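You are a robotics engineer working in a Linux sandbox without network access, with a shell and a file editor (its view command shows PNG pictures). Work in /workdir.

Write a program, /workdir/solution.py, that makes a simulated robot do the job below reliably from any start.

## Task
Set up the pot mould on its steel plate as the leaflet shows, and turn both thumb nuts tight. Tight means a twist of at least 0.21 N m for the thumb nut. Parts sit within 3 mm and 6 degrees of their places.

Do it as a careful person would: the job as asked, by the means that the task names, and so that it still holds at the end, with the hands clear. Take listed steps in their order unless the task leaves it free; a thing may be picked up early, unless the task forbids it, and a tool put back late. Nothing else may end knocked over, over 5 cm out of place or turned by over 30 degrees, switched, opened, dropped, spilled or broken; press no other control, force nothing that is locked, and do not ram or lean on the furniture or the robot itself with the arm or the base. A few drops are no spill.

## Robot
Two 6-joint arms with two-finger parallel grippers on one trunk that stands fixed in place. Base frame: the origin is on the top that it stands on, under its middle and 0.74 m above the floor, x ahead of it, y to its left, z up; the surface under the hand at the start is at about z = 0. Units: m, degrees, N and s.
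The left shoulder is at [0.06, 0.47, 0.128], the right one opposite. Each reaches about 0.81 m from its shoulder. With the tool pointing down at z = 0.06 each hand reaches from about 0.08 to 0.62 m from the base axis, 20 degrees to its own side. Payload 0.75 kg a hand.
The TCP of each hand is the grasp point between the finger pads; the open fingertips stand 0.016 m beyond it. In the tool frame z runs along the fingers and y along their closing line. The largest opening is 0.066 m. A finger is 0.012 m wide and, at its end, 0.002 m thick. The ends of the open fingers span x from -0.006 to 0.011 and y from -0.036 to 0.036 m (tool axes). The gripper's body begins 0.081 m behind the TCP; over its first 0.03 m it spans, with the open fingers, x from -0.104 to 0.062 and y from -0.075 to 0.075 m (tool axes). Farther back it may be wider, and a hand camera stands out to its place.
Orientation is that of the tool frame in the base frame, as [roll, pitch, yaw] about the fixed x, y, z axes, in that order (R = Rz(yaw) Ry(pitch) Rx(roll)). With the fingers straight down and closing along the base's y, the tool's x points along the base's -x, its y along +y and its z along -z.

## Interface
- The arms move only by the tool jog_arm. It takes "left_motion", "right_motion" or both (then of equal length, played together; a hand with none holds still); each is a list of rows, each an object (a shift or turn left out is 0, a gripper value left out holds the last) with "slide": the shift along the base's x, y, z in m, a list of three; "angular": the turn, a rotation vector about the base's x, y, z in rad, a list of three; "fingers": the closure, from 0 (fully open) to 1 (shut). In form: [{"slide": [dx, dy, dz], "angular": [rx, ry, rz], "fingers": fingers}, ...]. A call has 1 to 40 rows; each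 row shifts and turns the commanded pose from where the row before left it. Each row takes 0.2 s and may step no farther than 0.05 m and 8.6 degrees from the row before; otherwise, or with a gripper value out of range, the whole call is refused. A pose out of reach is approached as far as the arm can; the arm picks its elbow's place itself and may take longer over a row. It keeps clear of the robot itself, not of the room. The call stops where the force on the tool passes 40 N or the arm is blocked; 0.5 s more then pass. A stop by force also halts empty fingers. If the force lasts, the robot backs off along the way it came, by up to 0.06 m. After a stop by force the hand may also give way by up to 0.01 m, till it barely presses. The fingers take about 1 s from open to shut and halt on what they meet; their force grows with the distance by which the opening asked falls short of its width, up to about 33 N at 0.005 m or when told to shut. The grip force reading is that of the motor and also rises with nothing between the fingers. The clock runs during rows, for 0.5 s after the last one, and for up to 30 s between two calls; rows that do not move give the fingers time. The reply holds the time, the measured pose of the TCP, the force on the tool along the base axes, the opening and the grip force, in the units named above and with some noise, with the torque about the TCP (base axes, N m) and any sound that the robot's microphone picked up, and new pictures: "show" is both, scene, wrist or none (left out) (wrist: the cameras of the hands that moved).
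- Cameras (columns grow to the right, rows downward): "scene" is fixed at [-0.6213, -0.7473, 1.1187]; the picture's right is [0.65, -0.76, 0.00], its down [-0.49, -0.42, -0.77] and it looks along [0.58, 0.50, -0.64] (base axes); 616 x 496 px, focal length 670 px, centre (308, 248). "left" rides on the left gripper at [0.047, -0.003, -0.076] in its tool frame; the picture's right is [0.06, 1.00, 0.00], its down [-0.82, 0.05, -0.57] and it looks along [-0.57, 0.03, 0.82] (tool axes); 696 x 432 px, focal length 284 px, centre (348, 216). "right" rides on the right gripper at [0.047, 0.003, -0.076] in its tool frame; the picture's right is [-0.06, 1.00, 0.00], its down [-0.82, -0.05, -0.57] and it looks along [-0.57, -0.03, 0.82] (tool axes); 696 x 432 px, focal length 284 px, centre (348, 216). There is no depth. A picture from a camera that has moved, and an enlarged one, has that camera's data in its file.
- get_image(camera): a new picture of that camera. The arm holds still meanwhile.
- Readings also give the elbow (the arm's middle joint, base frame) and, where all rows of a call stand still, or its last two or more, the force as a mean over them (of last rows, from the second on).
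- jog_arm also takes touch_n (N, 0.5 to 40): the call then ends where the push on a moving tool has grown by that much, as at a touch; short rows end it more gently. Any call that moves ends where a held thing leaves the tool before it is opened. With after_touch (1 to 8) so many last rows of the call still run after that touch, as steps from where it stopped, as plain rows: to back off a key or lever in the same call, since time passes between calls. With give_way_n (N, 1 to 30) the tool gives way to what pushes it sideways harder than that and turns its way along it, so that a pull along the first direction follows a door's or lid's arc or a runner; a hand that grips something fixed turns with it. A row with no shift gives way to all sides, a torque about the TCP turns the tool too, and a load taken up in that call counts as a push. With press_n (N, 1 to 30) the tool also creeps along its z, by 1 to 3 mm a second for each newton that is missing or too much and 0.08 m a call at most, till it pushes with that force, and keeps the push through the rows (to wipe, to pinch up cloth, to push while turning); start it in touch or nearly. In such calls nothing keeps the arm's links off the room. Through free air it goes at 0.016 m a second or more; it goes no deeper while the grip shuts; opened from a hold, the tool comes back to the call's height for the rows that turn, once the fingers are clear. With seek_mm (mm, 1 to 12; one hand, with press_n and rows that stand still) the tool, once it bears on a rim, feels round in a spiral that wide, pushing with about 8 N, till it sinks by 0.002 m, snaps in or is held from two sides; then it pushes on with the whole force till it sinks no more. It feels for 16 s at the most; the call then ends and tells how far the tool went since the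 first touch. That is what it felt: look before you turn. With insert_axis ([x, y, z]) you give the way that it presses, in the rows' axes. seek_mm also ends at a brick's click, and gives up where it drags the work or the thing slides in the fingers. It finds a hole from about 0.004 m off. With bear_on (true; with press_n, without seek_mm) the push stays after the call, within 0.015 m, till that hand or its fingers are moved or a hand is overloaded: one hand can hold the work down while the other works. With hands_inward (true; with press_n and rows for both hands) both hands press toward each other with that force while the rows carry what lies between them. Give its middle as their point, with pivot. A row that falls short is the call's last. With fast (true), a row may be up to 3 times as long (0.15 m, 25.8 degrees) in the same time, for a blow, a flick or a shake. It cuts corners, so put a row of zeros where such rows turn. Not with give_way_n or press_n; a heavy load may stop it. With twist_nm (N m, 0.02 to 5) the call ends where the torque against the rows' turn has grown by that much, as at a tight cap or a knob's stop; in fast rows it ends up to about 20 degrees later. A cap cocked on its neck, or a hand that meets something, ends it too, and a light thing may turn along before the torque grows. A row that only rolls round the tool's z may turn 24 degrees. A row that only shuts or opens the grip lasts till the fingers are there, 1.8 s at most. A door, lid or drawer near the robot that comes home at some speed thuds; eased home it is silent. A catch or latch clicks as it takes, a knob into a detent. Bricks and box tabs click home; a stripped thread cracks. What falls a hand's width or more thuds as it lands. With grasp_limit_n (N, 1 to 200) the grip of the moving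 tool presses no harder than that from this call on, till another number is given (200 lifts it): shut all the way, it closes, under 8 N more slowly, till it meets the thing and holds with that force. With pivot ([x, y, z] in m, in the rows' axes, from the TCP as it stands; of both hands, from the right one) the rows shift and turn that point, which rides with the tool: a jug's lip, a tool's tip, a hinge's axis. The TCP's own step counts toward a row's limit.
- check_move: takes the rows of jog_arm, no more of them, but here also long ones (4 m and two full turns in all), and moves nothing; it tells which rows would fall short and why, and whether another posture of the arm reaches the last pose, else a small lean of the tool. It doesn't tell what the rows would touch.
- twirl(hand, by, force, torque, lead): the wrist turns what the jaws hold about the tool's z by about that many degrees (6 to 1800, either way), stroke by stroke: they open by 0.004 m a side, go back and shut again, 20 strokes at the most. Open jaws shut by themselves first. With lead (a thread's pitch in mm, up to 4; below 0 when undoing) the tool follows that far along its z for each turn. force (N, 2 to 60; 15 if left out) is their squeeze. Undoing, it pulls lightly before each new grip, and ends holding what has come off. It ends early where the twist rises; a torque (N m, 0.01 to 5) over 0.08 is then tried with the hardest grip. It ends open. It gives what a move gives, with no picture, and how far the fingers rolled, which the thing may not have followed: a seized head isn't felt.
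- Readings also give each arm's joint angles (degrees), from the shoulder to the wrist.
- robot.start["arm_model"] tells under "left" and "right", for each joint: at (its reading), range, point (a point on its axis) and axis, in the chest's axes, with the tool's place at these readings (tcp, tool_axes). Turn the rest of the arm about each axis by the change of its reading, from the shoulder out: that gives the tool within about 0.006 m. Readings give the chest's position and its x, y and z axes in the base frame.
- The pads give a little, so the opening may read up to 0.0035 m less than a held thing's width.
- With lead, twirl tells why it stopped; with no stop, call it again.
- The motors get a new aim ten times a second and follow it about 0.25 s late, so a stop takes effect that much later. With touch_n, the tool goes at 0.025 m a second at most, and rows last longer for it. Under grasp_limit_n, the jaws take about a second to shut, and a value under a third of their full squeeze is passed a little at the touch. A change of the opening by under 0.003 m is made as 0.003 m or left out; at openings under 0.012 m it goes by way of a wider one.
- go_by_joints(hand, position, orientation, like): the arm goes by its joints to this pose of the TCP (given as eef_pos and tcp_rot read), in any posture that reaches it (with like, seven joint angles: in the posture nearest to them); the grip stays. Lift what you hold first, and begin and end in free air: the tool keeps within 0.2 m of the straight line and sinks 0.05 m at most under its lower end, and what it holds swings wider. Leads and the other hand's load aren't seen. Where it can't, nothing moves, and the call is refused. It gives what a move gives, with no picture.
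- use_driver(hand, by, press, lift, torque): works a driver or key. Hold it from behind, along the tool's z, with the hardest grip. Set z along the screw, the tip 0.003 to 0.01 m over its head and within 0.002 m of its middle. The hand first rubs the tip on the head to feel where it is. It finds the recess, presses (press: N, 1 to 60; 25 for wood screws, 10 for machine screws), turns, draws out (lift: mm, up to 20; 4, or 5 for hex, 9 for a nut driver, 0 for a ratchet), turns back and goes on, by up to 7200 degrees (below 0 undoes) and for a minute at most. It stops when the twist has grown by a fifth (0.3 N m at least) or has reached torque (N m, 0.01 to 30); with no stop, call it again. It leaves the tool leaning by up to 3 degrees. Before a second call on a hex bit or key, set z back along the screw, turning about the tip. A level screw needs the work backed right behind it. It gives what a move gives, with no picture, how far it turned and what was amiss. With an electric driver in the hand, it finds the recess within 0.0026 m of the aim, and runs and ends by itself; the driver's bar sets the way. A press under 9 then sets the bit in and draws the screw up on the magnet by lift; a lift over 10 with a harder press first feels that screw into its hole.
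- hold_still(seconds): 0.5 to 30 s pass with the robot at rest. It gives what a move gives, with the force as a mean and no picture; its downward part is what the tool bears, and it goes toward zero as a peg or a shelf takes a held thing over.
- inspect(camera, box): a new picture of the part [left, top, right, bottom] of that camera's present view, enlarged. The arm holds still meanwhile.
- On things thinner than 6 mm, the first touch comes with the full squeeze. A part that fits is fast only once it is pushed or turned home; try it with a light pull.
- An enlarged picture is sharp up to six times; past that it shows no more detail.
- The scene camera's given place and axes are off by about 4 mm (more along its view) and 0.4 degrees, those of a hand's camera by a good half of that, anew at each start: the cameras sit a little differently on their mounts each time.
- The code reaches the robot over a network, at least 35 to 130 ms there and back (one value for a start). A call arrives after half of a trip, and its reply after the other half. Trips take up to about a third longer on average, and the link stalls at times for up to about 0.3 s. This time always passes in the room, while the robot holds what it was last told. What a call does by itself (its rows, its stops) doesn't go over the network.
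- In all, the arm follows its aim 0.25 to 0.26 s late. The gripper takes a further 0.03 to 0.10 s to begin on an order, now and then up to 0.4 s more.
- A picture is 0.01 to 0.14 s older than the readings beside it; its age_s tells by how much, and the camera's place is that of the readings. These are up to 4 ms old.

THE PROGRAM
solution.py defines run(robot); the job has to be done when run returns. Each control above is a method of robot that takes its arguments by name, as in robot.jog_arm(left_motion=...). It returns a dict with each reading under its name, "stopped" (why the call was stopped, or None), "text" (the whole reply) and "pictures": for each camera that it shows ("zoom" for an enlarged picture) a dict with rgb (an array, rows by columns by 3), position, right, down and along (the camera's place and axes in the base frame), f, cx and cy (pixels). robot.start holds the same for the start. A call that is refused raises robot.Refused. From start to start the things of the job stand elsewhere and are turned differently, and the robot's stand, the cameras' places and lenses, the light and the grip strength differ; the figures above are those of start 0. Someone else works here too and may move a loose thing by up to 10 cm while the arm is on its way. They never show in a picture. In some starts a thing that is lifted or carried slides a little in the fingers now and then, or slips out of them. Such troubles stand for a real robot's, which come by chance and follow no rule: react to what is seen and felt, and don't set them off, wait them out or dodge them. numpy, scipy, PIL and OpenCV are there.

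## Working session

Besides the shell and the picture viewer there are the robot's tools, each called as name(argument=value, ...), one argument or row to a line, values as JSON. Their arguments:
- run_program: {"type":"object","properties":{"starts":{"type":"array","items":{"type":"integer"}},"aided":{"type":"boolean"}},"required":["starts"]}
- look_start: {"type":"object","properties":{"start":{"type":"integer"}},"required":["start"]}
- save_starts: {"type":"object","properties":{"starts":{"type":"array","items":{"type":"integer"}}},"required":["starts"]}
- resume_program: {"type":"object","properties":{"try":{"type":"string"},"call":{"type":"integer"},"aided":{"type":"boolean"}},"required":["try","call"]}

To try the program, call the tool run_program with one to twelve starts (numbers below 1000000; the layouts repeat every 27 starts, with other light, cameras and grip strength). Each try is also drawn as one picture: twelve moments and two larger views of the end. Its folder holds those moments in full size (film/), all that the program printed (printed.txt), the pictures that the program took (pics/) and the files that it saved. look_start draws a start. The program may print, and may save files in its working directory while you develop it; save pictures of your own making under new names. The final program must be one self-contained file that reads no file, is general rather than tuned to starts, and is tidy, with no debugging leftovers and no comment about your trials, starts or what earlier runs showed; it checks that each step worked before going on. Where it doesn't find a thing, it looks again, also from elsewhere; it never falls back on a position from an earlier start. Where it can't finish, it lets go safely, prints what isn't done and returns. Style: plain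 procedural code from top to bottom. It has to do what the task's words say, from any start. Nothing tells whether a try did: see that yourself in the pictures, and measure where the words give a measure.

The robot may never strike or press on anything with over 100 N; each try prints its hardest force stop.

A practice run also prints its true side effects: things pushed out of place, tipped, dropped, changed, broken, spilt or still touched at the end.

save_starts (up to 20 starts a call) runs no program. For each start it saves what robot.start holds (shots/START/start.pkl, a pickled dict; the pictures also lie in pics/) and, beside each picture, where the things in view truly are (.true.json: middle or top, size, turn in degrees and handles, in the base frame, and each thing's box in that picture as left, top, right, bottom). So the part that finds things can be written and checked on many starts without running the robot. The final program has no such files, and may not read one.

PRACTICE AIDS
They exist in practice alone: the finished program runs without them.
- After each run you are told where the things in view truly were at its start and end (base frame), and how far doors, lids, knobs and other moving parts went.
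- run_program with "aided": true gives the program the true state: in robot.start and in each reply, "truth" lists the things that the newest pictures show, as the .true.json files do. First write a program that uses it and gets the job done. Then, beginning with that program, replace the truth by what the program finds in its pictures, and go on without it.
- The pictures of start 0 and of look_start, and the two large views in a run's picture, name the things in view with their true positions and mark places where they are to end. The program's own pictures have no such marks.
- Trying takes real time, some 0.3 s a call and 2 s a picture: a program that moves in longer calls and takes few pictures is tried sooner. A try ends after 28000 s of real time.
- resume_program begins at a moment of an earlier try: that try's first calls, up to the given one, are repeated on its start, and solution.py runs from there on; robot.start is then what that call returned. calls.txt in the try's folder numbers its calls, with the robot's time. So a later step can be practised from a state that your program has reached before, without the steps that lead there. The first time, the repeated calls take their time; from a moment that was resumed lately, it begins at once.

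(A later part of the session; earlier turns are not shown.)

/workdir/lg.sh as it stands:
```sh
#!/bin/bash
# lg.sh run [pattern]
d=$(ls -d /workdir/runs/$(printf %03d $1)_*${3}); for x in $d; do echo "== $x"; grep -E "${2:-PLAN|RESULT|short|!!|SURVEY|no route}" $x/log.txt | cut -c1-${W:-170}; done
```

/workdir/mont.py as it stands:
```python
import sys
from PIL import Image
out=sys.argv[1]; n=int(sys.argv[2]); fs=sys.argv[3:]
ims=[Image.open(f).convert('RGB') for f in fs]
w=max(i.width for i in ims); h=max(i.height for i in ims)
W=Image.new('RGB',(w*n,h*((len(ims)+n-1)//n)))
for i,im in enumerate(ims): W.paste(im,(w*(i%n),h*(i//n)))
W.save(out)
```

```bash
cd /workdir && W=190 ./lg.sh 31 "PLAN|RESULT|SETBACK|DROP|FAILED|MOVED|PLATE|!!|no route|END" start39 | tail -22;  W=190 ./lg.sh 31 "SETBACK|DROP|FAILED|MOVED|PLATE|!!|no route|END" | grep -v "^\[.*PLAN"
```

```text
k109 k110 [664]   RESULT end wall True True   0.5   0.1   0.0 / -0.0   0.0   0.2 TRUE end wall [0.461, -0.08, 0.041] yaw 91.0 tilt 0 [0.01, 0.072]
[664] PLAN collar right seated tilt 0 cost 0.3 [ 0.43  -0.325  0.   ] [ 0.4   -0.082  0.039]
k122 k123 [748]   RESULT collar True True   0.2  -0.7   0.2 / -0.2   0.2   0.3 TRUE collar [0.396, -0.081, 0.046] yaw 2.0 tilt 0 [0.04, 0.052]
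[748] PLAN bar right seated tilt 20 cost 1.1 [ 0.108 -0.02  -0.   ] [ 0.4   -0.082  0.072]
k139 k140 [892]   RESULT bar True True  -0.5   0.5  -0.0 / -0.0  -0.0   0.1 TRUE clamp bar [0.477, -0.079, 0.079] yaw -178.0 tilt 0 [0.072, 0.086]
[892] PLAN pin right seated tilt 10 cost 0.3 [ 0.257  0.061 -0.   ] [ 0.374 -0.083  0.044]
k166 k167 k168 k169 [983]   RESULT pin True False  -1.0   0.8  25.3 / -0.2   0.9   1.5 TRUE drain pin [0.37, -0.08, 0.1] yaw -153.0 tilt 1 [0.07, 0.131]
[983] PLAN pin right seated tilt 0 cost 0.1 [ 0.374 -0.082  0.069] [ 0.374 -0.083  0.044]
k195 k196 k197 k198 [1067]   RESULT pin True False  -2.0   1.7  26.2 /  0.5   2.0  -0.0 TRUE drain pin [0.37, -0.08, 0.1] yaw -156.0 tilt 2 [0.07, 0.131]
[1067] PLAN pin right seated tilt 0 cost 0.1 [ 0.373 -0.081  0.07 ] [ 0.374 -0.083  0.044]
[1078] PLAN pin right seated tilt 0 cost 0.1 [ 0.375 -0.082  0.07 ] [ 0.374 -0.083  0.044]
k229 k230 k231 k232 [1169]   RESULT pin True False  -0.4   1.7  25.9 / -0.4   0.5  -1.5 TRUE drain pin [0.37, -0.08, 0.1] yaw -153.0 tilt 1 [0.07, 0.131]
[1169] PLAN pin right seated tilt 0 cost 0.1 [ 0.374 -0.081  0.069] [ 0.374 -0.083  0.044]
k258 k259 k260 k261 [1252]   RESULT pin True False  -0.2   4.1  25.8 /  0.5  -0.4  -2.9 TRUE drain pin [0.37, -0.078, 0.1] yaw -152.0 tilt 1 [0.07, 0.131]
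[1252] PLAN pin right seated tilt 0 cost 0.1 [ 0.374 -0.079  0.069] [ 0.374 -0.083  0.044]
k291 k292 k293 k294 [1348]   RESULT pin False True  -0.4   3.0  -0.0 / -0.0  -0.0   3.0 TRUE drain pin [0.371, 0.084, 0.008] yaw -177.0 tilt 85 [-0.008, 0.023]
[1379] PLAN pin right seated tilt 28 cost 1.4 [ 0.362  0.089 -0.   ] [ 0.374 -0.083  0.044]
[1480] SETBACK not found: pin
[1569] SETBACK not found: pin
[1658] SETBACK not found: pin
[1658] FAILED not found: pin
[1658] END real 1447 cpu 294
== /workdir/runs/031_start29
[519] SETBACK a long wall has fallen over
[1480]   !! right 65 ['stopped in row 3 (right hand): the torque grew by the amount asked; the commanded pose is now the measured one']
[1560]   !! right 60 ['right hand out of reach, approached as far as the arm can: row 31 (row 31: the arm is stretched; short by 0.006 m and 1.0 degrees)']
[1950]   !! right 65 ['stopped in row 21 (right hand): the torque grew by the amount asked; the commanded pose is now the measured one']
[1998] END real 1719 cpu 246
== /workdir/runs/031_start33
[638]   PLATE  -0.4  -0.0   0.0 / -0.0  -0.0  -0.1 [0.46 0.35 0.55 0.38 0.45 0.22]
[703]   !! right 10 ["right hand out of reach, approached as far as the arm can: row 2 (row 2: the arm would meet the robot's body; short by 0.004 m and 4.0 degrees)"]
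[707]   !! right 3 ["right hand out of reach, approached as far as the arm can: row 1 (row 1: the arm would meet the robot's body; short by 0.006 m and 1.0 degrees)"]
k122 k123 [714]   !! right 6 ["right hand out of reach, approached as far as the arm can: row 3 (row 3: the arm would meet the robot's body; short by 0.005 m and 3.0 degrees)"]
[716]   !! right 9 ["right hand out of reach, approached as far as the arm can: row 1 (row 1: the arm would meet the robot's body; short by 0.003 m and 4.0 degrees)"]
[719]   !! right 10 ["right hand out of reach, approached as far as the arm can: row 1 (row 1: the arm would meet the robot's body; short by 0.004 m and 4.0 degrees)"]
[723]   !! right 10 ["right hand out of reach, approached as far as the arm can: row 1 (row 1: the arm would meet the robot's body; short by 0.003 m and 4.0 degrees)"]
[726]   !! right 10 ["right hand out of reach, approached as far as the arm can: row 1 (row 1: the arm would meet the robot's body; short by 0.003 m and 4.0 degrees)"]
[730]   !! right 3 ["right hand out of reach, approached as far as the arm can: row 1 (row 1: the arm would meet the robot's body; short by 0.007 m and 1.0 degrees)"]
k132 k133 [736]   !! right 7 ["right hand out of reach, approached as far as the arm can: row 3 (row 3: the arm would meet the robot's body; short by 0.006 m and 3.0 degrees)"]
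[738]   !! right 10 ["right hand out of reach, approached as far as the arm can: row 1 (row 1: the arm would meet the robot's body; short by 0.005 m and 3.0 degrees)"]
[742]   !! right 10 ["right hand out of reach, approached as far as the arm can: row 1 (row 1: the arm would meet the robot's body; short by 0.006 m and 4.0 degrees)"]
[745]   !! right 10 ["right hand out of reach, approached as far as the arm can: row 1 (row 1: the arm would meet the robot's body; short by 0.006 m and 4.0 degrees)"]
[748]   !! right 10 ["right hand out of reach, approached as far as the arm can: row 1 (row 1: the arm would meet the robot's body; short by 0.006 m and 3.0 degrees)"]
[752]   !! right 5 ["right hand out of reach, approached as far as the arm can: row 1 (row 1: the arm would meet the robot's body; short by 0.007 m and 1.0 degrees)"]
[754]   !! right 8 ["right hand out of reach, approached as far as the arm can: row 2 (row 2: the arm would meet the robot's body; short by 0.007 m and 2.0 degrees)"]
k142 k143 [758]   !! right 6 ["right hand out of reach, approached as far as the arm can: row 1 (row 1: the arm would meet the robot's body; short by 0.01 m and 3.0 degrees)"]
[759]   !! right 10 ["right hand out of reach, approached as far as the arm can: row 1 (row 1: the arm would meet the robot's body; short by 0.006 m and 3.0 degrees)"]
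[763]   !! right 10 ["right hand out of reach, approached as far as the arm can: row 1 (row 1: the arm would meet the robot's body; short by 0.006 m and 3.0 degrees)"]
[766]   !! right 10 ["right hand out of reach, approached as far as the arm can: row 1 (row 1: the arm would meet the robot's body; short by 0.006 m and 3.0 degrees)"]
[770]   !! right 10 ["right hand out of reach, approached as far as the arm can: row 1 (row 1: the arm would meet the robot's body; short by 0.006 m and 3.0 degrees)"]
[773]   !! right 6 ["right hand out of reach, approached as far as the arm can: row 1 (row 1: the arm would meet the robot's body; short by 0.007 m and 1.0 degrees)"]
[775]   !! right 9 ["right hand out of reach, approached as far as the arm can: row 1 (row 1: the arm would meet the robot's body; short by 0.007 m and 2.0 degrees)"]
k152 k153 [778]   !! right 6 ["right hand out of reach, approached as far as the arm can: row 1 (row 1: the arm would meet the robot's body; short by 0.01 m and 3.0 degrees)"]
[780]   !! right 10 ["right hand out of reach, approached as far as the arm can: row 1 (row 1: the arm would meet the robot's body; short by 0.006 m and 3.0 degrees)"]
[784]   !! right 10 ["right hand out of reach, approached as far as the arm can: row 1 (row 1: the arm would meet the robot's body; short by 0.006 m and 4.0 degrees)"]
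[787]   !! right 10 ["right hand out of reach, approached as far as the arm can: row 1 (row 1: the arm would meet the robot's body; short by 0.006 m and 4.0 degrees)"]
[791]   !! right 11 ["right hand out of reach, approached as far as the arm can: row 1 (row 1: the arm would meet the robot's body; short by 0.006 m and 3.0 degrees)"]
[794]   !! right 5 ["right hand out of reach, approached as far as the arm can: row 1 (row 1: the arm would meet the robot's body; short by 0.006 m and 1.0 degrees)"]
[796]   !! right 8 ["right hand out of reach, approached as far as the arm can: row 1 (row 1: the arm would meet the robot's body; short by 0.007 m and 2.0 degrees)"]
k162 k163 [800]   !! right 7 ["right hand out of reach, approached as far as the arm can: row 1 (row 1: the arm would meet the robot's body; short by 0.01 m and 3.0 degrees)"]
[802]   !! right 11 ["right hand out of reach, approached as far as the arm can: row 1 (row 1: the arm would meet the robot's body; short by 0.006 m and 4.0 degrees)"]
[805]   !! right 11 ["right hand out of reach, approached as far as the arm can: row 1 (row 1: the arm would meet the robot's body; short by 0.005 m and 4.0 degrees)"]
[809]   !! right 11 ["right hand out of reach, approached as far as the arm can: row 1 (row 1: the arm would meet the robot's body; short by 0.006 m and 4.0 degrees)"]
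[812]   !! right 11 ["right hand out of reach, approached as far as the arm can: row 1 (row 1: the arm would meet the robot's body; short by 0.006 m and 4.0 degrees)"]
[816]   !! right 5 ["right hand out of reach, approached as far as the arm can: row 1 (row 1: the arm would meet the robot's body; short by 0.007 m and 1.0 degrees)"]
[818]   !! right 8 ["right hand out of reach, approached as far as the arm can: row 1 (row 1: the arm would meet the robot's body; short by 0.007 m and 2.0 degrees)"]
k172 k173 [821]   !! right 7 ["right hand out of reach, approached as far as the arm can: row 1 (row 1: the arm would meet the robot's body; short by 0.01 m and 3.0 degrees)"]
[823]   !! right 11 ["right hand out of reach, approached as far as the arm can: row 1 (row 1: the arm would meet the robot's body; short by 0.005 m and 4.0 degrees)"]
[826]   !! right 11 ["right hand out of reach, approached as far as the arm can: row 1 (row 1: the arm would meet the robot's body; short by 0.006 m and 4.0 degrees)"]
[830]   !! right 11 ["right hand out of reach, approached as far as the arm can: row 1 (row 1: the arm would meet the robot's body; short by 0.006 m and 4.0 degrees)"]
[834]   !! right 11 ["right hand out of reach, approached as far as the arm can: row 1 (row 1: the arm would meet the robot's body; short by 0.005 m and 4.0 degrees)"]
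[837]   !! right 5 ["right hand out of reach, approached as far as the arm can: row 1 (row 1: the arm would meet the robot's body; short by 0.007 m and 1.0 degrees)"]
[839]   !! right 8 ["right hand out of reach, approached as far as the arm can: row 1 (row 1: the arm would meet the robot's body; short by 0.008 m and 2.0 degrees)"]
k182 k183 [843]   !! right 7 ["right hand out of reach, approached as far as the arm can: row 1 (row 1: the arm would meet the robot's body; short by 0.01 m and 3.0 degrees)"]
[845]   !! right 11 ["right hand out of reach, approached as far as the arm can: row 1 (row 1: the arm would meet the robot's body; short by 0.006 m and 4.0 degrees)"]
[848]   !! right 11 ["right hand out of reach, approached as far as the arm can: row 1 (row 1: the arm would meet the robot's body; short by 0.006 m and 4.0 degrees)"]
[852]   !! right 11 ["right hand out of reach, approached as far as the arm can: row 1 (row 1: the arm would meet the robot's body; short by 0.006 m and 4.0 degrees)"]
[856]   !! right 11 ["right hand out of reach, approached as far as the arm can: row 1 (row 1: the arm would meet the robot's body; short by 0.006 m and 4.0 degrees)"]
[860]   !! right 5 ["right hand out of reach, approached as far as the arm can: row 1 (row 1: the arm would meet the robot's body; short by 0.006 m and 1.0 degrees)"]
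[862]   !! right 9 ["right hand out of reach, approached as far as the arm can: row 1 (row 1: the arm would meet the robot's body; short by 0.008 m and 2.0 degrees)"]
k192 k193 [865]   !! right 7 ["right hand out of reach, approached as far as the arm can: row 1 (row 1: the arm would meet the robot's body; short by 0.01 m and 3.0 degrees)"]
[867]   !! right 11 ["right hand out of reach, approached as far as the arm can: row 1 (row 1: the arm would meet the robot's body; short by 0.006 m and 4.0 degrees)"]
[871]   !! right 11 ["right hand out of reach, approached as far as the arm can: row 1 (row 1: the arm would meet the robot's body; short by 0.006 m and 4.0 degrees)"]
[874]   !! right 11 ["right hand out of reach, approached as far as the arm can: row 1 (row 1: the arm would meet the robot's body; short by 0.006 m and 4.0 degrees)"]
[877]   !! right 11 ["right hand out of reach, approached as far as the arm can: row 1 (row 1: the arm would meet the robot's body; short by 0.006 m and 4.0 degrees)"]
[881]   !! right 5 ["right hand out of reach, approached as far as the arm can: row 1 (row 1: the arm would meet the robot's body; short by 0.006 m and 1.0 degrees)"]
[883]   !! right 9 ["right hand out of reach, approached as far as the arm can: row 1 (row 1: the arm would meet the robot's body; short by 0.007 m and 2.0 degrees)"]
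k202 k203 [886]   !! right 16 ["right hand out of reach, approached as far as the arm can: row 1 (row 1: the arm would meet the robot's body; short by 0.008 m and 2.0 degrees)"]
[890]   !! right 27 ['stopped in row 11 (right hand): the held thing left the tool; the commanded pose is now the measured one']
[892] DROP collar [ 0.406 -0.176  0.092]
k231 k232 [1107]   !! right 10 ["right hand out of reach, approached as far as the arm can: row 9 (row 9: the arm would meet the robot's body; short by 0.002 m and 3.0 degrees)"]
[1110]   !! right 9 ["right hand out of reach, approached as far as the arm can: row 4 (row 4: the arm would meet the robot's body; short by 0.005 m and 1.0 degrees)"]
[1113]   !! right 11 ["right hand out of reach, approached as far as the arm can: row 1 (row 1: the arm would meet the robot's body; short by 0.002 m and 3.0 degrees)"]
[1116]   !! right 12 ["right hand out of reach, approached as far as the arm can: row 1 (row 1: the arm would meet the robot's body; short by 0.003 m and 4.0 degrees)"]
[1120]   !! right 12 ["right hand out of reach, approached as far as the arm can: row 1 (row 1: the arm would meet the robot's body; short by 0.003 m and 4.0 degrees)"]
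k243 k244 [1130]   !! right 8 ["right hand out of reach, approached as far as the arm can: row 4 (row 4: the arm would meet the robot's body; short by 0.006 m and 4.0 degrees)"]
[1132]   !! right 10 ["right hand out of reach, approached as far as the arm can: row 2 (row 2: the arm would meet the robot's body; short by 0.003 m and 3.0 degrees)"]
[1135]   !! right 10 ["right hand out of reach, approached as far as the arm can: row 1 (row 1: the arm would meet the robot's body; short by 0.004 m and 4.0 degrees)"]
[1138]   !! right 10 ["right hand out of reach, approached as far as the arm can: row 1 (row 1: the arm would meet the robot's body; short by 0.003 m and 4.0 degrees)"]
[1142]   !! right 10 ["right hand out of reach, approached as far as the arm can: row 1 (row 1: the arm would meet the robot's body; short by 0.004 m and 4.0 degrees)"]
[1146]   !! right 4 ["right hand out of reach, approached as far as the arm can: row 2 (row 2: the arm would meet the robot's body; short by 0.006 m and 0.0 degrees)"]
k253 k254 [1152]   !! right 7 ["right hand out of reach, approached as far as the arm can: row 3 (row 3: the arm would meet the robot's body; short by 0.006 m and 3.0 degrees)"]
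[1154]   !! right 10 ["right hand out of reach, approached as far as the arm can: row 1 (row 1: the arm would meet the robot's body; short by 0.005 m and 4.0 degrees)"]
[1158]   !! right 12 ["right hand out of reach, approached as far as the arm can: row 1 (row 1: the arm would meet the robot's body; short by 0.003 m and 3.0 degrees)"]
[1161]   !! right 11 ["right hand out of reach, approached as far as the arm can: row 1 (row 1: the arm would meet the robot's body; short by 0.004 m and 4.0 degrees)"]
[1164]   !! right 11 ["right hand out of reach, approached as far as the arm can: row 1 (row 1: the arm would meet the robot's body; short by 0.004 m and 4.0 degrees)"]
[1168]   !! right 5 ["right hand out of reach, approached as far as the arm can: row 1 (row 1: the arm would meet the robot's body; short by 0.005 m and 2.0 degrees)"]
[1171]   !! right 9 ['the right forearm leant on something, up to 4 N']
k263 k264 [1174]   !! right 8 ["right hand out of reach, approached as far as the arm can: row 3 (row 3: the arm would meet the robot's body; short by 0.005 m and 2.0 degrees)"]
[1175]   !! right 12 ["right hand out of reach, approached as far as the arm can: row 1 (row 1: the arm would meet the robot's body; short by 0.005 m and 3.0 degrees)"]
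[1179]   !! right 12 ["right hand out of reach, approached as far as the arm can: row 1 (row 1: the arm would meet the robot's body; short by 0.005 m and 3.0 degrees)"]
[1182]   !! right 12 ["right hand out of reach, approached as far as the arm can: row 1 (row 1: the arm would meet the robot's body; short by 0.005 m and 3.0 degrees)"]
[1185]   !! right 12 ["right hand out of reach, approached as far as the arm can: row 1 (row 1: the arm would meet the robot's body; short by 0.005 m and 3.0 degrees)"]
[1189]   !! right 8 ["right hand out of reach, approached as far as the arm can: row 2 (row 2: the arm would meet the robot's body; short by 0.005 m and 0.0 degrees)"]
[1192]   !! right 8 ['the right forearm leant on something, up to 4 N']
k273 k274 [1194]   !! right 10 ["right hand out of reach, approached as far as the arm can: row 3 (row 3: the arm would meet the robot's body; short by 0.004 m and 2.0 degrees)"]
[1197]   !! right 14 ['the right forearm leant on something, up to 28 N', 'stopped in row 4 (right hand): the arm was blocked (forearm on something outside); the commanded pose is now the me
[1198]   !! right 1 ['the right forearm leant on something, up to 5 N']
[1200]   !! right 16 ['the right forearm leant on something, up to 31 N', 'stopped in row 4 (right hand): the arm was blocked (forearm on something outside); the commanded pose is now the me
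[1204]   !! right 18 ['the right forearm leant on something, up to 32 N', 'stopped in row 4 (right hand): the arm was blocked (forearm on something outside); the commanded pose is now the me
[1208]   !! right 23 ['the right forearm leant on something, up to 27 N', 'stopped in row 4 (right hand): the arm was blocked (forearm on something outside); the commanded pose is now the me
[1212]   !! right 11 ['the right forearm leant on something, up to 36 N', 'stopped in row 9 (right hand): the force on the tool passed its limit at 40 N (the readings are from after the stop
[1216]   !! right 8 ['the right forearm leant on something, up to 8 N']
k283 k284 [1218]   !! right 15 ['right hand out of reach, approached as far as the arm can: row 5 (row 5: joint 5 at its end (1 is at the shoulder); short by 0.007 m and 3.0 degrees)', 'the 
[1220]   !! right 1 ['the right forearm leant on something, up to 7 N']
[1221]   !! right 27 ['the right forearm leant on something, up to 27 N', 'stopped in row 5 (right hand): the arm was blocked; the commanded pose is now the measured one']
[1227]   !! right 133 ['right hand out of reach, approached as far as the arm can: row 11 (row 11: joint 5 at its end (1 is at the shoulder); short by 0.009 m and 3.0 degrees)', 'the right f
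[1231]   !! right 122 ['right hand out of reach, approached as far as the arm can: row 8 (row 8: joint 5 at its end (1 is at the shoulder); short by 0.008 m and 3.0 degrees)', 'the right wri
[1232]   !! right 1 ['the right wrist leant on something, up to 10 N']
[1232]   PLATE  -1.9 -39.9   0.0 /  0.0   0.0  -0.8 [0.49 0.12 0.73 0.38 0.18 0.1 ]
[1236]   !! right 114 ['right hand out of reach, approached as far as the arm can: row 6 (row 6: joint 5 at its end (1 is at the shoulder); short by 0.007 m and 3.0 degrees)', 'the right wri
[1237] DROP collar [ 0.303 -0.125  0.047]
[1340]   PLATE  12.5 -27.0  -0.0 / -0.0   0.0   1.5 [0.71 0.52 0.33 0.12 0.05 0.17]
[1409] SETBACK no hand can bring the collar to its seat
[1452] SETBACK no hand can bring the collar to its seat
[1492] SETBACK no hand can bring the collar to its seat
[1492] FAILED no hand can bring the collar to its seat
[1492] END real 1575 cpu 338
== /workdir/runs/031_start34
k31 [188] MOVED long wall -0.40361491228080504 20.456179378775808
k33 [214] MOVED long wall -0.5359435837811516 18.663375112760043
[1343]   !! left 65 ['stopped in row 22 (left hand): the torque grew by the amount asked; the commanded pose is now the measured one']
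[1814]   !! right 65 ['stopped in row 16 (right hand): the torque grew by the amount asked; the commanded pose is now the measured one']
[1850] END real 1526 cpu 221
== /workdir/runs/031_start38
[1118]   !! left 65 ['stopped in row 4 (left hand): the torque grew by the amount asked; the commanded pose is now the measured one']
[1537]   !! right 65 ['stopped in row 21 (right hand): the torque grew by the amount asked; the commanded pose is now the measured one']
[1574] END real 1371 cpu 193
== /workdir/runs/031_start39
[1480] SETBACK not found: pin
[1569] SETBACK not found: pin
[1658] SETBACK not found: pin
[1658] FAILED not found: pin
[1658] END real 1447 cpu 294
== /workdir/runs/031_start40
[941]   PLATE  -0.8   0.1  -0.0 / -0.0  -0.0   0.2 [0.43 0.78 0.67 0.77 0.61 0.07 0.35 0.59 0.79]
[978]   PLATE   3.5  -0.4   0.0 /  0.0   0.0  -0.6 [0.29 0.76 0.81 0.52 0.69 0.65 0.37 0.38 0.6  0.45]
[982] END real 873 cpu 156
== /workdir/runs/031_start43
[680]   !! left 24 ['the left upper arm leant on something, up to 6 N']
[1212]   !! right 65 ['stopped in row 22 (right hand): the torque grew by the amount asked; the commanded pose is now the measured one']
[1666]   !! left 65 ['stopped in row 2 (left hand): the torque grew by the amount asked; the commanded pose is now the measured one']
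[1692] END real 1459 cpu 201
== /workdir/runs/031_start47
[555]   no route right [86. 18. 88.  1. 65. -4.] [ 43.  26.  68.   8.  80. -50.]
[920]   !! left 17 ['the left upper arm leant on something, up to 24 N']
k135 [922]   !! left 1 ['the left upper arm leant on something, up to 37 N']
[923]   !! left 6 ['the left upper arm leant on something, up to 40 N', 'stopped in row 3 (left hand): the arm was blocked (upper arm on something outside); the commanded pose is now the mea
[924]   !! left 1 ['the left upper arm leant on something, up to 8 N']
[926]   !! left 3 ['the left upper arm leant on something, up to 22 N']
[928]   !! right 8 ['the left upper arm leant on something, up to 28 N']
[932]   !! left 13 ['the left upper arm leant on something, up to 25 N']
[1673]   !! right 65 ['stopped in row 21 (right hand): the torque grew by the amount asked; the commanded pose is now the measured one']
[2218]   !! right 11 ['stopped in row 11 (right hand): the force on the tool passed its limit at 40 N (the readings are from after the stop); the commanded pose is now the measured one']
[3073]   !! right 11 ['stopped in row 10 (right hand): the torque grew by the amount asked; the commanded pose is now the measured one']
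[3111] END real 2353 cpu 296
```

```bash
cd /workdir && grep -vE "!!|settle" runs/031_start33/log.txt | awk -F'[][]' '$2>=620 && $2<=720' | cut -c1-200 | head -30; grep -n "" runs/031_start33/calls.txt | awk 'NR>=395 && NR<=402' | cut -c1-200; cat src/kin.py
```

```text
[627]   work collar  -6.1  -0.0   8.7 /  0.1  -8.0   0.0 hand   0.4  -0.3  -0.0 / -0.0   0.2   0.1 [0.31 0.84] [0.65 0.53 0.64 0.45 0.53 0.17] [1068.  389.  256.  281.  221.  788.  418.] []
k104 k105 [627]   line up  -0.4  -1.7 -11.8 / -8.2   0.3   0.1 miss 3.24
[638]   PLATE  -0.4  -0.0   0.0 / -0.0  -0.0  -0.1 [0.46 0.35 0.55 0.38 0.45 0.22]
[638]   work collar  -8.2  -0.1   8.9 / -0.6  -8.9  -0.4 hand   0.2   0.0   0.5 /  0.1   0.4  -0.2 [0.3  0.85] [0.53 0.36 0.64 0.47 0.56 0.29] [1097.  410.  289.  314.  240.  820.  417.] []
k106 k107 [638]   line up  -0.6  -1.2 -11.7 / -9.3  -0.7  -0.2 miss 2.95
[650]   work collar  -8.4   0.5   6.8 /  0.1  -7.9   0.4 hand   1.3   0.1   0.4 / -0.0   0.6   0.0 [0.26 0.74] [0.53 0.27 0.42 0.42 0.61 0.26] [1083.  481.  286.  300.  251.  681.  418.] []
k108 k109 [650]   line up   0.7  -0.6 -12.3 / -8.6   0.3  -0.1 miss 2.20
[653]   work collar  -0.8  -0.2   0.1 /  0.1  -1.1  -0.2 hand  -2.2   0.4  -0.6 / -0.1  -1.3  -0.2 [0.77 0.78] [0.76 0.71 0.65 0.55 0.73 0.19] [1108.  475.  291.  290.  249.  651.  416.] []
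k110 k111 [653]   dip collar [-3.6 17.2 -4.1 16.7]   0.7  -1.7  26.0 / -8.3  -0.2  -0.1
[657]   work collar  -2.0   0.2   1.2 /  0.1  -1.9   0.2 hand  -0.5  -0.4  -0.5 / -0.1  -0.4   0.1 [0.83 0.83] [0.85 0.85 0.58 0.43 0.35 0.06] [1211.  472.  317.  168.  237.  318.  330.] []
[682]   work collar -14.6  -0.4   7.3 / -0.1 -12.2  -0.5 hand  -0.0   0.4  -0.1 / -0.0  -0.1  -0.0 [0.23 0.79] [0.8  0.86 0.33 0.28 0.39 0.07] [1004.  502.  317.  337.  253.  546.  436.] []
k114 k115 [682]   line up  -0.2  -1.9 -15.7 /-11.9  -0.4   0.0 miss 4.43
[693]   work collar -14.2   0.3   4.7 / -0.2 -11.0   0.1 hand   0.6  -0.4  -0.0 /  0.1   0.0  -0.1 [0.24 0.84] [0.86 0.83 0.73 0.52 0.68 0.2 ] [1000.  522.  236.  304.  241.  374.  759.] []
k116 k117 [693]   line up   0.3  -0.9 -16.2 /-11.1   0.1  -0.1 miss 2.93
[700]   work collar -13.7   0.1   1.4 / -0.0 -10.1  -0.5 hand  -0.1   0.0   0.0 / -0.0   0.1   0.1 [0.26 0.86] [0.72 0.53 0.64 0.48 0.54 0.23] [998. 508. 218. 277. 208. 422. 718.] []
k118 k119 [700]   line up  -0.5  -1.4 -13.6 /-10.0  -0.9   0.0 miss 3.26
[704]   work collar  -4.3   0.5  -0.4 / -0.4  -3.3   0.1 hand  -0.6   0.2   0.3 /  0.0  -0.2  -0.0 [0.36 0.76] [0.89 0.9  0.18 0.16 0.37 0.26] [1193.  455.  175.  183.  184.  416.  512.] []
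k120 k121 [704]   line up  -1.8  -5.1  -5.4 /-10.1  -0.3  -0.0 miss 8.14
[711]   work collar  -4.3   2.9  -0.3 / -1.8  -3.1  -1.2 hand   0.1  -0.5  -1.1 / -0.0  -0.3   0.2 [0.36 0.82] [0.86 0.83 0.16 0.17 0.28 0.22] [1083.  428.  174.  222.  180.  448.  621.] []
[717]   work collar  -5.6   0.7  -1.2 / -0.8  -4.1  -0.4 hand   0.4  -0.6   0.4 /  0.2   0.1   0.1 [0.32 0.8 ] [0.86 0.8  0.1  0.23 0.32 0.27] [1060.  402.  165.  166.  172.  399.  575.] []
k124 k125 [717]   line up  -2.8  -4.8  -2.7 /-13.7  -1.8  -0.5 miss 9.26
[720]   work collar  -0.0   0.0   0.1 / -0.1  -0.0   0.0 hand   0.1  -0.2  -0.1 /  0.1   0.1   0.1 [0.77 0.77] [0.86 0.77 0.15 0.21 0.3  0.26] [1077.  403.  165.  161.  174.  400.  552.] []
k126 k127 [720]   line up  -2.8  -4.8  -2.4 /-13.6  -1.7  -0.5 miss 9.30
395:395 708.5 s jog_arm
396:396 710.8 s jog_arm
397:397 710.9 s get_image
398:398 711.0 s inspect
399:399 714.0 s jog_arm
400:400 715.1 s jog_arm
401:401 715.9 s jog_arm
402:402 717.0 s jog_arm
# ---------------------------------------------------------------- the arms' geometry
# Joints, the same for both arms (rad): waist, shoulder, elbow, forearm roll, wrist bend, tool roll.

SHOULDER = {"left": np.array([0.06, 0.47, 0.128]), "right": np.array([0.06, -0.47, 0.128])}
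UPPER_ARM, ELBOW_OFFSET, FOREARM, WRIST_TO_TCP = 0.3, 0.06, 0.3, 0.1998


def joint_frames(side, q):
    """The frames after each joint, and last that of the tool."""
    links = [(SHOULDER[side], 2), ((0, 0, 0), 1), ((ELBOW_OFFSET, 0, UPPER_ARM), 1), ((0, 0, FOREARM), 2),
             ((0, 0, 0), 1), ((0, 0, 0), 2)]
    T, frames = np.eye(4), []
    for (shift, axis), angle in zip(links, q):
        c, s = np.cos(angle), np.sin(angle)
        T = T @ pose(shift, [[c, -s, 0], [s, c, 0], [0, 0, 1]] if axis == 2 else [[c, 0, s], [0, 1, 0], [-s, 0, c]])
        frames.append(T)
    return frames + [T @ pose((0, 0, WRIST_TO_TCP))]


def tool_pose(side, q):
    return joint_frames(side, q)[-1]


def joints_for(side, T):
    """The joints that give this tool pose, elbow up and wrist bent down, or None out of reach."""
    x, y, z = T[:3, 3] - WRIST_TO_TCP * T[:3, 2] - SHOULDER[side]
    upper, crook = np.hypot(UPPER_ARM, ELBOW_OFFSET), np.arctan2(ELBOW_OFFSET, UPPER_ARM)
    cosine = (x * x + y * y + z * z - upper ** 2 - FOREARM ** 2) / (2 * upper * FOREARM)
    if abs(cosine) > 1:
        return None
    bend = np.arccos(cosine)
    rise = np.arctan2(np.hypot(x, y), z) - np.arctan2(FOREARM * np.sin(bend), upper + FOREARM * cosine)
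    q = np.array([np.arctan2(y, x), rise - crook, bend + crook, 0, 0, 0])
    M = joint_frames(side, q[:3])[2][:3, :3].T @ T[:3, :3]
    q[3:] = np.arctan2(M[1, 2], M[0, 2]), np.arccos(np.clip(M[2, 2], -1, 1)), np.arctan2(M[2, 1], -M[2, 0])
    return q
```

```bash
cd /workdir && grep -vE "!!" runs/031_start33/log.txt | awk -F'[][]' '$2>=545 && $2<=627' | cut -c1-170 | tail -22; for d in runs/03[01]_*; do echo $d; grep -A40 "PLAN collar" $d/log.txt | grep -E "PLAN collar|gripped|work collar" | head -5 | cut -c1-75; done 2>/dev/null | head -70
```

```text
[564]     try collar 357.3 -321.2   0.0 / -0.0  -0.0 135.2 0.92 434.0 [1.01]
[564] SURVEY 1 collar 357.3 -321.2   0.0 / -0.0  -0.0 135.2
[564] PLAN collar right seated tilt 0 cost 0.4 [ 0.357 -0.321  0.   ] [ 0.326 -0.03   0.04 ]
[573]   look collar   0.2   1.6   0.0 / -0.0  -0.0  -0.2 hand   0.0  -0.1  -0.8 /  0.1   0.0   0.0 [0.99] [434.]
k99 [580]    settle   0.0   0.0   0.7 / -0.3  -0.2   0.1 miss 0.28
[581]   at grip True  -0.9   0.8   0.5 / -0.3  -0.2   0.1
[583]   gripped 0.0235  -2.0   1.5  -0.6 / -0.1   0.0   0.1
[587]   lifted 0.0235  -1.1   1.8  -8.0 / -0.6   0.8   0.1
[594]   work collar  -5.2  -0.1  20.8 /  0.5 -15.4  -0.3 hand  -0.2  -0.8  -1.2 /  0.3   0.1  -0.0 [0.14 0.78] [0.93 0.84 0.55 0.67 0.78 0.68] [1154.  374.  229.  181.  1
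k100 k101 [600]    settle   1.3   0.1   8.0 /  0.6  -0.5  -0.1 miss 3.18
[604]    settle   1.9  -0.7   1.0 / -0.0  -0.5   0.1 miss 2.92
[607]    settle   1.6  -0.0   0.9 /  0.2  -0.2  -0.1 miss 2.25
[610]    settle   1.2  -0.5  -0.3 /  0.2  -0.0  -0.2 miss 2.13
[613]    settle   1.4  -0.2   0.1 /  0.2  -0.3  -0.1 miss 2.08
[616]    settle   1.1  -0.9  -0.8 /  0.1  -0.1  -0.1 miss 2.15
[619]    settle   0.7  -0.5   0.3 /  0.1   0.1  -0.1 miss 1.39
[619]   work collar  -5.7  -0.4  11.9 /  0.3 -10.9  -0.2 hand   0.8   1.0   0.7 / -0.4   0.5  -0.0 [0.47 0.86] [0.71 0.57 0.71 0.52 0.73 0.13] [1047.  382.  297.  280.  2
k102 k103 [619]   line up  -0.5  -1.1 -12.9 /-11.5   0.0  -0.0 miss 3.31
[624]    settle  -1.9   0.3   0.3 /  0.1   0.5   0.2 miss 2.94
[627]    settle  -0.4   0.5  -0.9 /  0.1   0.0   0.1 miss 1.05
[627]   work collar  -6.1  -0.0   8.7 /  0.1  -8.0   0.0 hand   0.4  -0.3  -0.0 / -0.0   0.2   0.1 [0.31 0.84] [0.65 0.53 0.64 0.45 0.53 0.17] [1068.  389.  256.  281.  2
k104 k105 [627]   line up  -0.4  -1.7 -11.8 / -8.2   0.3   0.1 miss 3.24
runs/030_start29
runs/030_start33
[686] PLAN collar right seated tilt 0 cost 0.3 [ 0.408 -0.306  0.   ] [ 0.3
[710]   gripped 0.0235  -0.5   1.1  -0.4 /  0.2   0.3   0.1
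[719]   work collar   0.0  -0.2   1.2 /  0.7   0.7   0.1 hand  -0.1  -1.0  
[739]   work collar  -0.0   0.1   0.5 /  0.1   0.1   0.0 hand  -0.0   0.1  
[743]   work collar   0.2  -0.0  -0.3 / -0.4   0.2  -0.0 hand   0.2  -0.3  
runs/030_start34
[574] PLAN collar right seated tilt 0 cost 0.3 [ 0.476 -0.358 -0.   ] [ 0.3
[601]   gripped 0.0237   0.2  -0.4  -0.9 / -0.1   0.1  -0.2
[611]   work collar  -0.1  -0.7   0.9 / -0.4  -0.6  -0.1 hand   0.2   0.3  
[624]   work collar   0.0  -0.2  -0.1 / -0.2   0.0  -0.0 hand  -0.1   0.4  
[626]   work collar   0.1   0.1  -0.2 /  0.1   0.5   0.0 hand  -0.3  -0.2  
runs/030_start38
[519] PLAN collar right seated tilt 0 cost 0.3 [ 0.435 -0.3    0.   ] [0.27
[543]   gripped 0.0235  -0.1   0.5  -0.1 /  0.1   0.1  -0.1
[553]   work collar  -0.7  -0.1   6.6 /  0.0  -5.0   0.1 hand  -1.0  -1.6  
[559]   work collar   0.0   0.1   0.0 / -0.0   0.1  -0.0 hand  -0.1   0.1  
[561]   work collar  -0.0  -0.0   0.0 /  0.1  -0.1   0.0 hand   0.0   0.1  
runs/030_start39
[616] PLAN collar right seated tilt 0 cost 0.3 [ 0.431 -0.324  0.   ] [ 0.4
[638]   gripped 0.0234  -0.8   0.0  -0.7 /  0.0   0.2   0.0
[647]   work collar  -0.2   0.0  -0.0 /  0.2   0.4   0.3 hand   0.6   0.1  
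[660]   work collar   0.2  -0.0   0.1 /  0.0  -0.1   0.1 hand   0.2   0.7  
[664]   work collar  -0.1  -0.0   0.2 / -0.1  -0.0   0.0 hand  -0.2   0.2  
runs/030_start40
runs/030_start43
[482] PLAN collar right seated tilt 0 cost 0.2 [ 0.296 -0.339  0.   ] [ 0.1
[503]   gripped 0.0234   0.4   1.0  -1.0 /  0.1  -0.2   0.3
[513]   work collar   0.2   0.3   0.7 /  0.4  -0.6   0.2 hand   0.5  -1.0  
[523]   work collar   0.1  -0.2  -0.3 / -0.1   0.4  -0.1 hand  -0.2   0.2  
[524]   work collar  -0.1   0.2   0.0 /  0.1   0.0   0.0 hand  -0.1  -0.4  
runs/030_start47
[817] PLAN collar right seated tilt 0 cost 0.3 [ 0.38  -0.377 -0.   ] [ 0.4
[849]   gripped 0.0233  -0.6   0.1  -1.2 /  0.1   0.0   0.2
[858]   work collar   0.6  -0.1   0.1 /  0.5   0.4   0.5 hand   1.1   0.5  
[872]   work collar  -0.2   0.0  -0.0 /  0.1  -0.3  -0.1 hand  -0.2  -0.1  
[875]   work collar  -0.1  -0.2   0.2 / -0.0  -0.0   0.0 hand  -0.0  -0.1  
runs/031_start29
[728] PLAN collar right seated tilt 0 cost 0.2 [ 0.34  -0.278  0.   ] [ 0.2
[749]   gripped 0.0232  -1.4   0.2  -0.8 /  0.2  -0.1   0.1
[759]   work collar  -0.2  -0.8  -0.3 / -0.0   0.5   0.4 hand  -0.1  -0.1  
[765]   work collar   0.4  -0.1   0.2 /  0.0  -0.0  -0.1 hand  -0.1   0.5  
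[768]   work collar  -0.2   0.0   0.3 /  0.0   0.0   0.0 hand   0.2  -0.3  
runs/031_start33
[524] PLAN collar right seated tilt 0 cost 0.3 [ 0.409 -0.305  0.   ] [ 0.3
[545]   gripped 0.0  -0.2  -0.5  -1.2 /  0.2   0.0   0.1
[549] PLAN collar right seated tilt 0 cost 0.4 [ 0.409 -0.305 -0.   ] [ 0.3
[564] PLAN collar right seated tilt 0 cost 0.4 [ 0.357 -0.321  0.   ] [ 0.3
[583]   gripped 0.0235  -2.0   1.5  -0.6 / -0.1   0.0   0.1
runs/031_start34
[576] PLAN collar right seated tilt 0 cost 0.3 [ 0.477 -0.358 -0.   ] [ 0.3
[606]   gripped 0.0237  -0.1  -0.1  -0.8 / -0.1   0.1   0.1
[617]   work collar  -0.3   0.0   1.0 / -0.0  -0.6   0.2 hand   0.2  -0.1  
[627]   work collar   0.0  -0.3   0.2 / -0.2  -0.2  -0.1 hand  -0.1   0.4  
[629]   work collar  -0.1   0.2   0.2 /  0.1  -0.1   0.1 hand  -0.0  -0.1  
runs/031_start38
[435] PLAN collar right seated tilt 0 cost 0.4 [ 0.435 -0.3    0.   ] [0.27
[459]   gripped 0.0235  -0.3   0.1  -1.0 / -0.1   0.3  -0.2
[469]   work collar   0.3  -0.5   0.5 /  0.1  -0.4  -0.3 hand  -0.7  -1.2  
[476]   work collar   0.0  -0.1   0.0 / -0.2   0.1  -0.0 hand   0.1  -0.3  
[479]   work collar   0.0   0.2   0.0 /  0.2  -0.1   0.1 hand   0.0   0.1  
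runs/031_start39
[664] PLAN collar right seated tilt 0 cost 0.3 [ 0.43  -0.325  0.   ] [ 0.4
[688]   gripped 0.0234  -1.2   0.3  -0.3 /  0.3   0.1  -0.4
[698]   work collar   0.5   0.4  -0.3 /  0.1   0.4  -0.1 hand   0.6   0.3  
[714]   work collar   0.1  -0.2   0.2 /  0.0   0.1   0.1 hand  -0.2   0.4  
[726]   work collar  -0.0  -0.0   0.1 /  0.0   0.1   0.0 hand   0.0   0.1  
runs/031_start40
[611] PLAN collar right seated tilt 0 cost 0.2 [ 0.315 -0.33   0.   ] [ 0.3
```

```bash
cd /workdir && grep -vE "!!|settle|try |likely" runs/031_start33/log.txt | awk -F'[][]' '$2>=892 && $2<=1112' | cut -c1-120 | head -48; grep -vE "!!|settle|try |likely" runs/031_start33/log.txt | awk -F'[][]' '$2>=1248 && $2<=1345' | grep -E "PLAN|work|gripped" | cut -c1-100 | head -20
```

```text
[892] DROP collar [ 0.406 -0.176  0.092]
[893] CK 594
[903] SURVEY 1 collar 509.9 -141.4  -0.0 / -0.0  -0.0 -11.1
[903] PLAN collar right seated tilt 10 cost 0.7 [ 0.51  -0.141 -0.   ] [ 0.326 -0.03   0.04 ]
[914]   look collar   1.5   0.3   0.0 /  0.0   0.0   0.2 hand  -0.0  -0.0  -0.1 / -0.1  -0.1  -0.0 [0.54] [414.]
k204 [914] CK 603
[924] SURVEY 1 collar 509.1 -142.2  -0.0 / -0.0  -0.0 -11.1
[924] PLAN collar right seated tilt 10 cost 0.7 [ 0.509 -0.142 -0.   ] [ 0.326 -0.03   0.04 ]
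[934]   look collar   2.6   1.5  -0.0 /  0.1   0.1   0.1 hand  -0.0   0.0   0.4 / -0.1  -0.3   0.0 [0.52] [507.]
k205 [934] CK 612
[944] SURVEY 1 collar 509.7 -142.5  -0.0 / -0.0  -0.0 -11.0
[944] PLAN collar right seated tilt 10 cost 0.7 [ 0.51  -0.142 -0.   ] [ 0.326 -0.03   0.04 ]
[955]   look collar   1.8   1.3   0.0 /  0.0   0.0   0.1 hand  -0.0  -0.0  -0.1 / -0.1  -0.1  -0.0 [0.55] [421.]
[974]   at grip True  -0.2   0.8  -0.4 /  0.2   0.0  -0.0
[975]   gripped 0.0235  -0.3  -0.0  -1.5 / -0.0  -0.0  -0.1
[979]   lifted 0.0235  -0.9  -0.6 -15.3 / -0.8   1.0   0.2
[985]   work collar   5.4  -0.2  -6.4 / -0.5   1.1   0.0 hand   0.0   0.4  -0.2 /  0.2   0.1  -0.2 [0.22 0.3 ] [0.65 0.6
[998]   work collar  -3.9  -0.0  -2.0 /  0.3  -5.1   0.0 hand   0.7  -0.7   0.4 /  0.2   0.5   0.1 [0.21 0.71] [0.65 0.8
k209 k210 [998]   line up   0.3   5.1  -0.3 /  4.6  -0.1   0.2 miss 6.98
[1010]   work collar  -2.5   0.5  19.7 / -1.5  14.7  -0.2 hand  -0.6   1.2  -0.6 / -0.3  -0.5  -0.0 [0.17 0.4 ] [0.71 0.
k211 k212 [1010]   line up  -0.9  -3.2 -20.8 /-14.2   1.1  -0.2 miss 7.47
[1022]   work collar   7.3   0.1  24.9 / -0.7  16.6   0.2 hand   0.4  -1.5   0.3 /  0.4   0.4   0.1 [0.16 0.67] [0.67 0.
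k213 k214 [1022]   line up   1.6  -6.9 -24.4 /-17.3   1.1  -0.5 miss 13.90
[1036]   work collar   6.0  -1.4  11.8 /  1.4  13.8   0.2 hand  -1.0  -1.2  -0.0 /  0.3  -0.6   0.2 [0.19 0.47] [0.64 0.
k215 k216 [1036]   line up   2.6  -3.1 -10.1 /-12.9  -1.1  -1.0 miss 9.01
[1038]   work collar   0.1   0.2   0.4 /  1.2   0.3  -1.0 hand  -0.2   1.7  -0.3 / -0.5  -0.2  -0.2 [0.63 0.87] [0.64 0.
k217 k218 [1038]   dip collar [ -5.9  26.4 -13.6  18.7]   0.9  -3.4  26.1 /-13.0  -2.9  -0.8
[1042]   work collar   0.2   0.0  -0.5 / -0.0  -0.1  -0.0 hand   0.6   0.3   0.2 / -0.1   0.1  -0.1 [0.75 0.75] [0.67 0.
[1067]   work collar  12.0   0.1  14.5 / -0.6  12.8   0.2 hand   0.4  -1.1   0.4 /  0.4   0.4   0.3 [0.14 0.35] [0.65 0.
k221 k222 [1067]   line up   0.6  -2.3 -19.3 /-13.2   0.9   0.5 miss 5.80
[1080]   work collar   8.4   0.9   6.4 / -0.9   6.6  -0.6 hand   1.0   3.3  -0.1 / -0.8  -0.2  -0.9 [0.11 0.3 ] [0.75 0.
k223 k224 [1080]   line up  -2.2  -1.2  -9.5 / -6.4  -0.4   0.2 miss 3.93
[1091]   work collar  15.8  -0.4   6.5 /  0.2  14.7  -0.2 hand  -0.1   0.7  -1.2 / -0.1  -0.6   0.1 [0.21 0.42] [0.71 0.
k225 k226 [1091]   line up  -0.3  -4.5 -16.8 /-14.0   0.0  -0.1 miss 8.34
[1098]   work collar   6.9   0.7   3.3 / -0.4   2.7   0.0 hand  -0.3   2.0  -0.3 / -0.2  -0.3  -0.7 [0.2  0.27] [0.77 0.
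k227 k228 [1098]   line up  -2.0   0.2  -7.9 / -2.4   0.2  -0.2 miss 3.00
[1100]   work collar  10.7  -0.1   1.0 /  0.1  11.5  -0.4 hand  -0.1  -0.5   1.2 /  0.2   0.7   0.0 [0.35 0.41] [0.8  0.
k229 k230 [1100]   dip collar [-3.2 33.  -3.3 32.9]  -1.6  -3.9  17.6 /-14.6  -0.0  -0.2
[1104]   work collar  13.3  -0.4  -0.5 /  0.7  12.1   0.1 hand  -0.1  -2.3   0.4 /  0.2   0.4   0.5 [0.3  0.72] [0.89 0.
[1111]   work collar  22.1  -0.1  -5.5 /  0.3  16.8  -0.1 hand   0.1  -1.7  -0.4 /  0.8  -1.0  -0.3 [0.24 0.35] [0.88 0.
k233 k234 [1111]   line up  -2.0  -3.0  -8.1 /-16.9   0.8   1.0 miss 10.02
[1248] PLAN collar right transfer tilt 20 cost 4.3 [ 0.454 -0.105  0.   ] [ 0.09 -0.24  0.  ]
[1275]   gripped 0.0246   1.0   1.0   1.3 /  0.0  -0.5  -0.1
[1286]   work collar   0.2  -0.5  27.5 / -0.1  14.9   0.5 hand  -0.2  -0.6  -0.6 / -0.2  -0.1   0.2 
[1292]   work collar  -1.9   0.2  -1.0 / -0.2   5.8  -0.3 hand  -0.3   1.1   0.7 /  0.1  -0.3  -0.2 
[1295]   work collar  -0.2  -0.1   3.6 / -0.0   2.0  -0.0 hand   0.0  -0.0   0.1 /  0.1  -0.0  -0.0 
[1299]   work collar  -0.5   0.6  -1.9 / -0.6  -1.1  -0.2 hand   0.0   0.2  -0.0 / -0.1  -0.0   0.0 
[1306]   work collar   0.5   1.2  -0.0 / -0.0  -0.0   0.0 hand  -0.2   0.9   0.1 /  0.2   0.3   0.0 
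[1306] PLAN collar right seated tilt 0 cost 0.3 [ 0.092 -0.238  0.   ] [ 0.324 -0.069  0.04 ]
[1330]   gripped 0.0235  -0.9  -0.6   1.4 / -0.1  -0.0   0.1
[1340]   work collar  -1.3   0.4  -0.1 / -1.1   3.3   1.1 hand   1.0  -0.7   0.8 /  0.7  -0.3  -0.1 
```

```bash
cd /workdir && rm -f v/a.png; python3 mont.py v/a.png 2 runs/031_start33/k100_* runs/031_start33/k101_* runs/031_start33/k102_* runs/031_start33/k103_*; grep -n "grasp_force\|force" src/*.py | grep -v "^src/e" | head
```

```text
src/job.py:85:        log("   lower", f"{(z - goal[2, 3]) * 1e3:.1f} lag {lag * 1e3:.1f}", fmt(gap(aim, arm["hand"]["T"])), CELL["reply"][arm["side"] + "_wrist_force"])  #DEV
```

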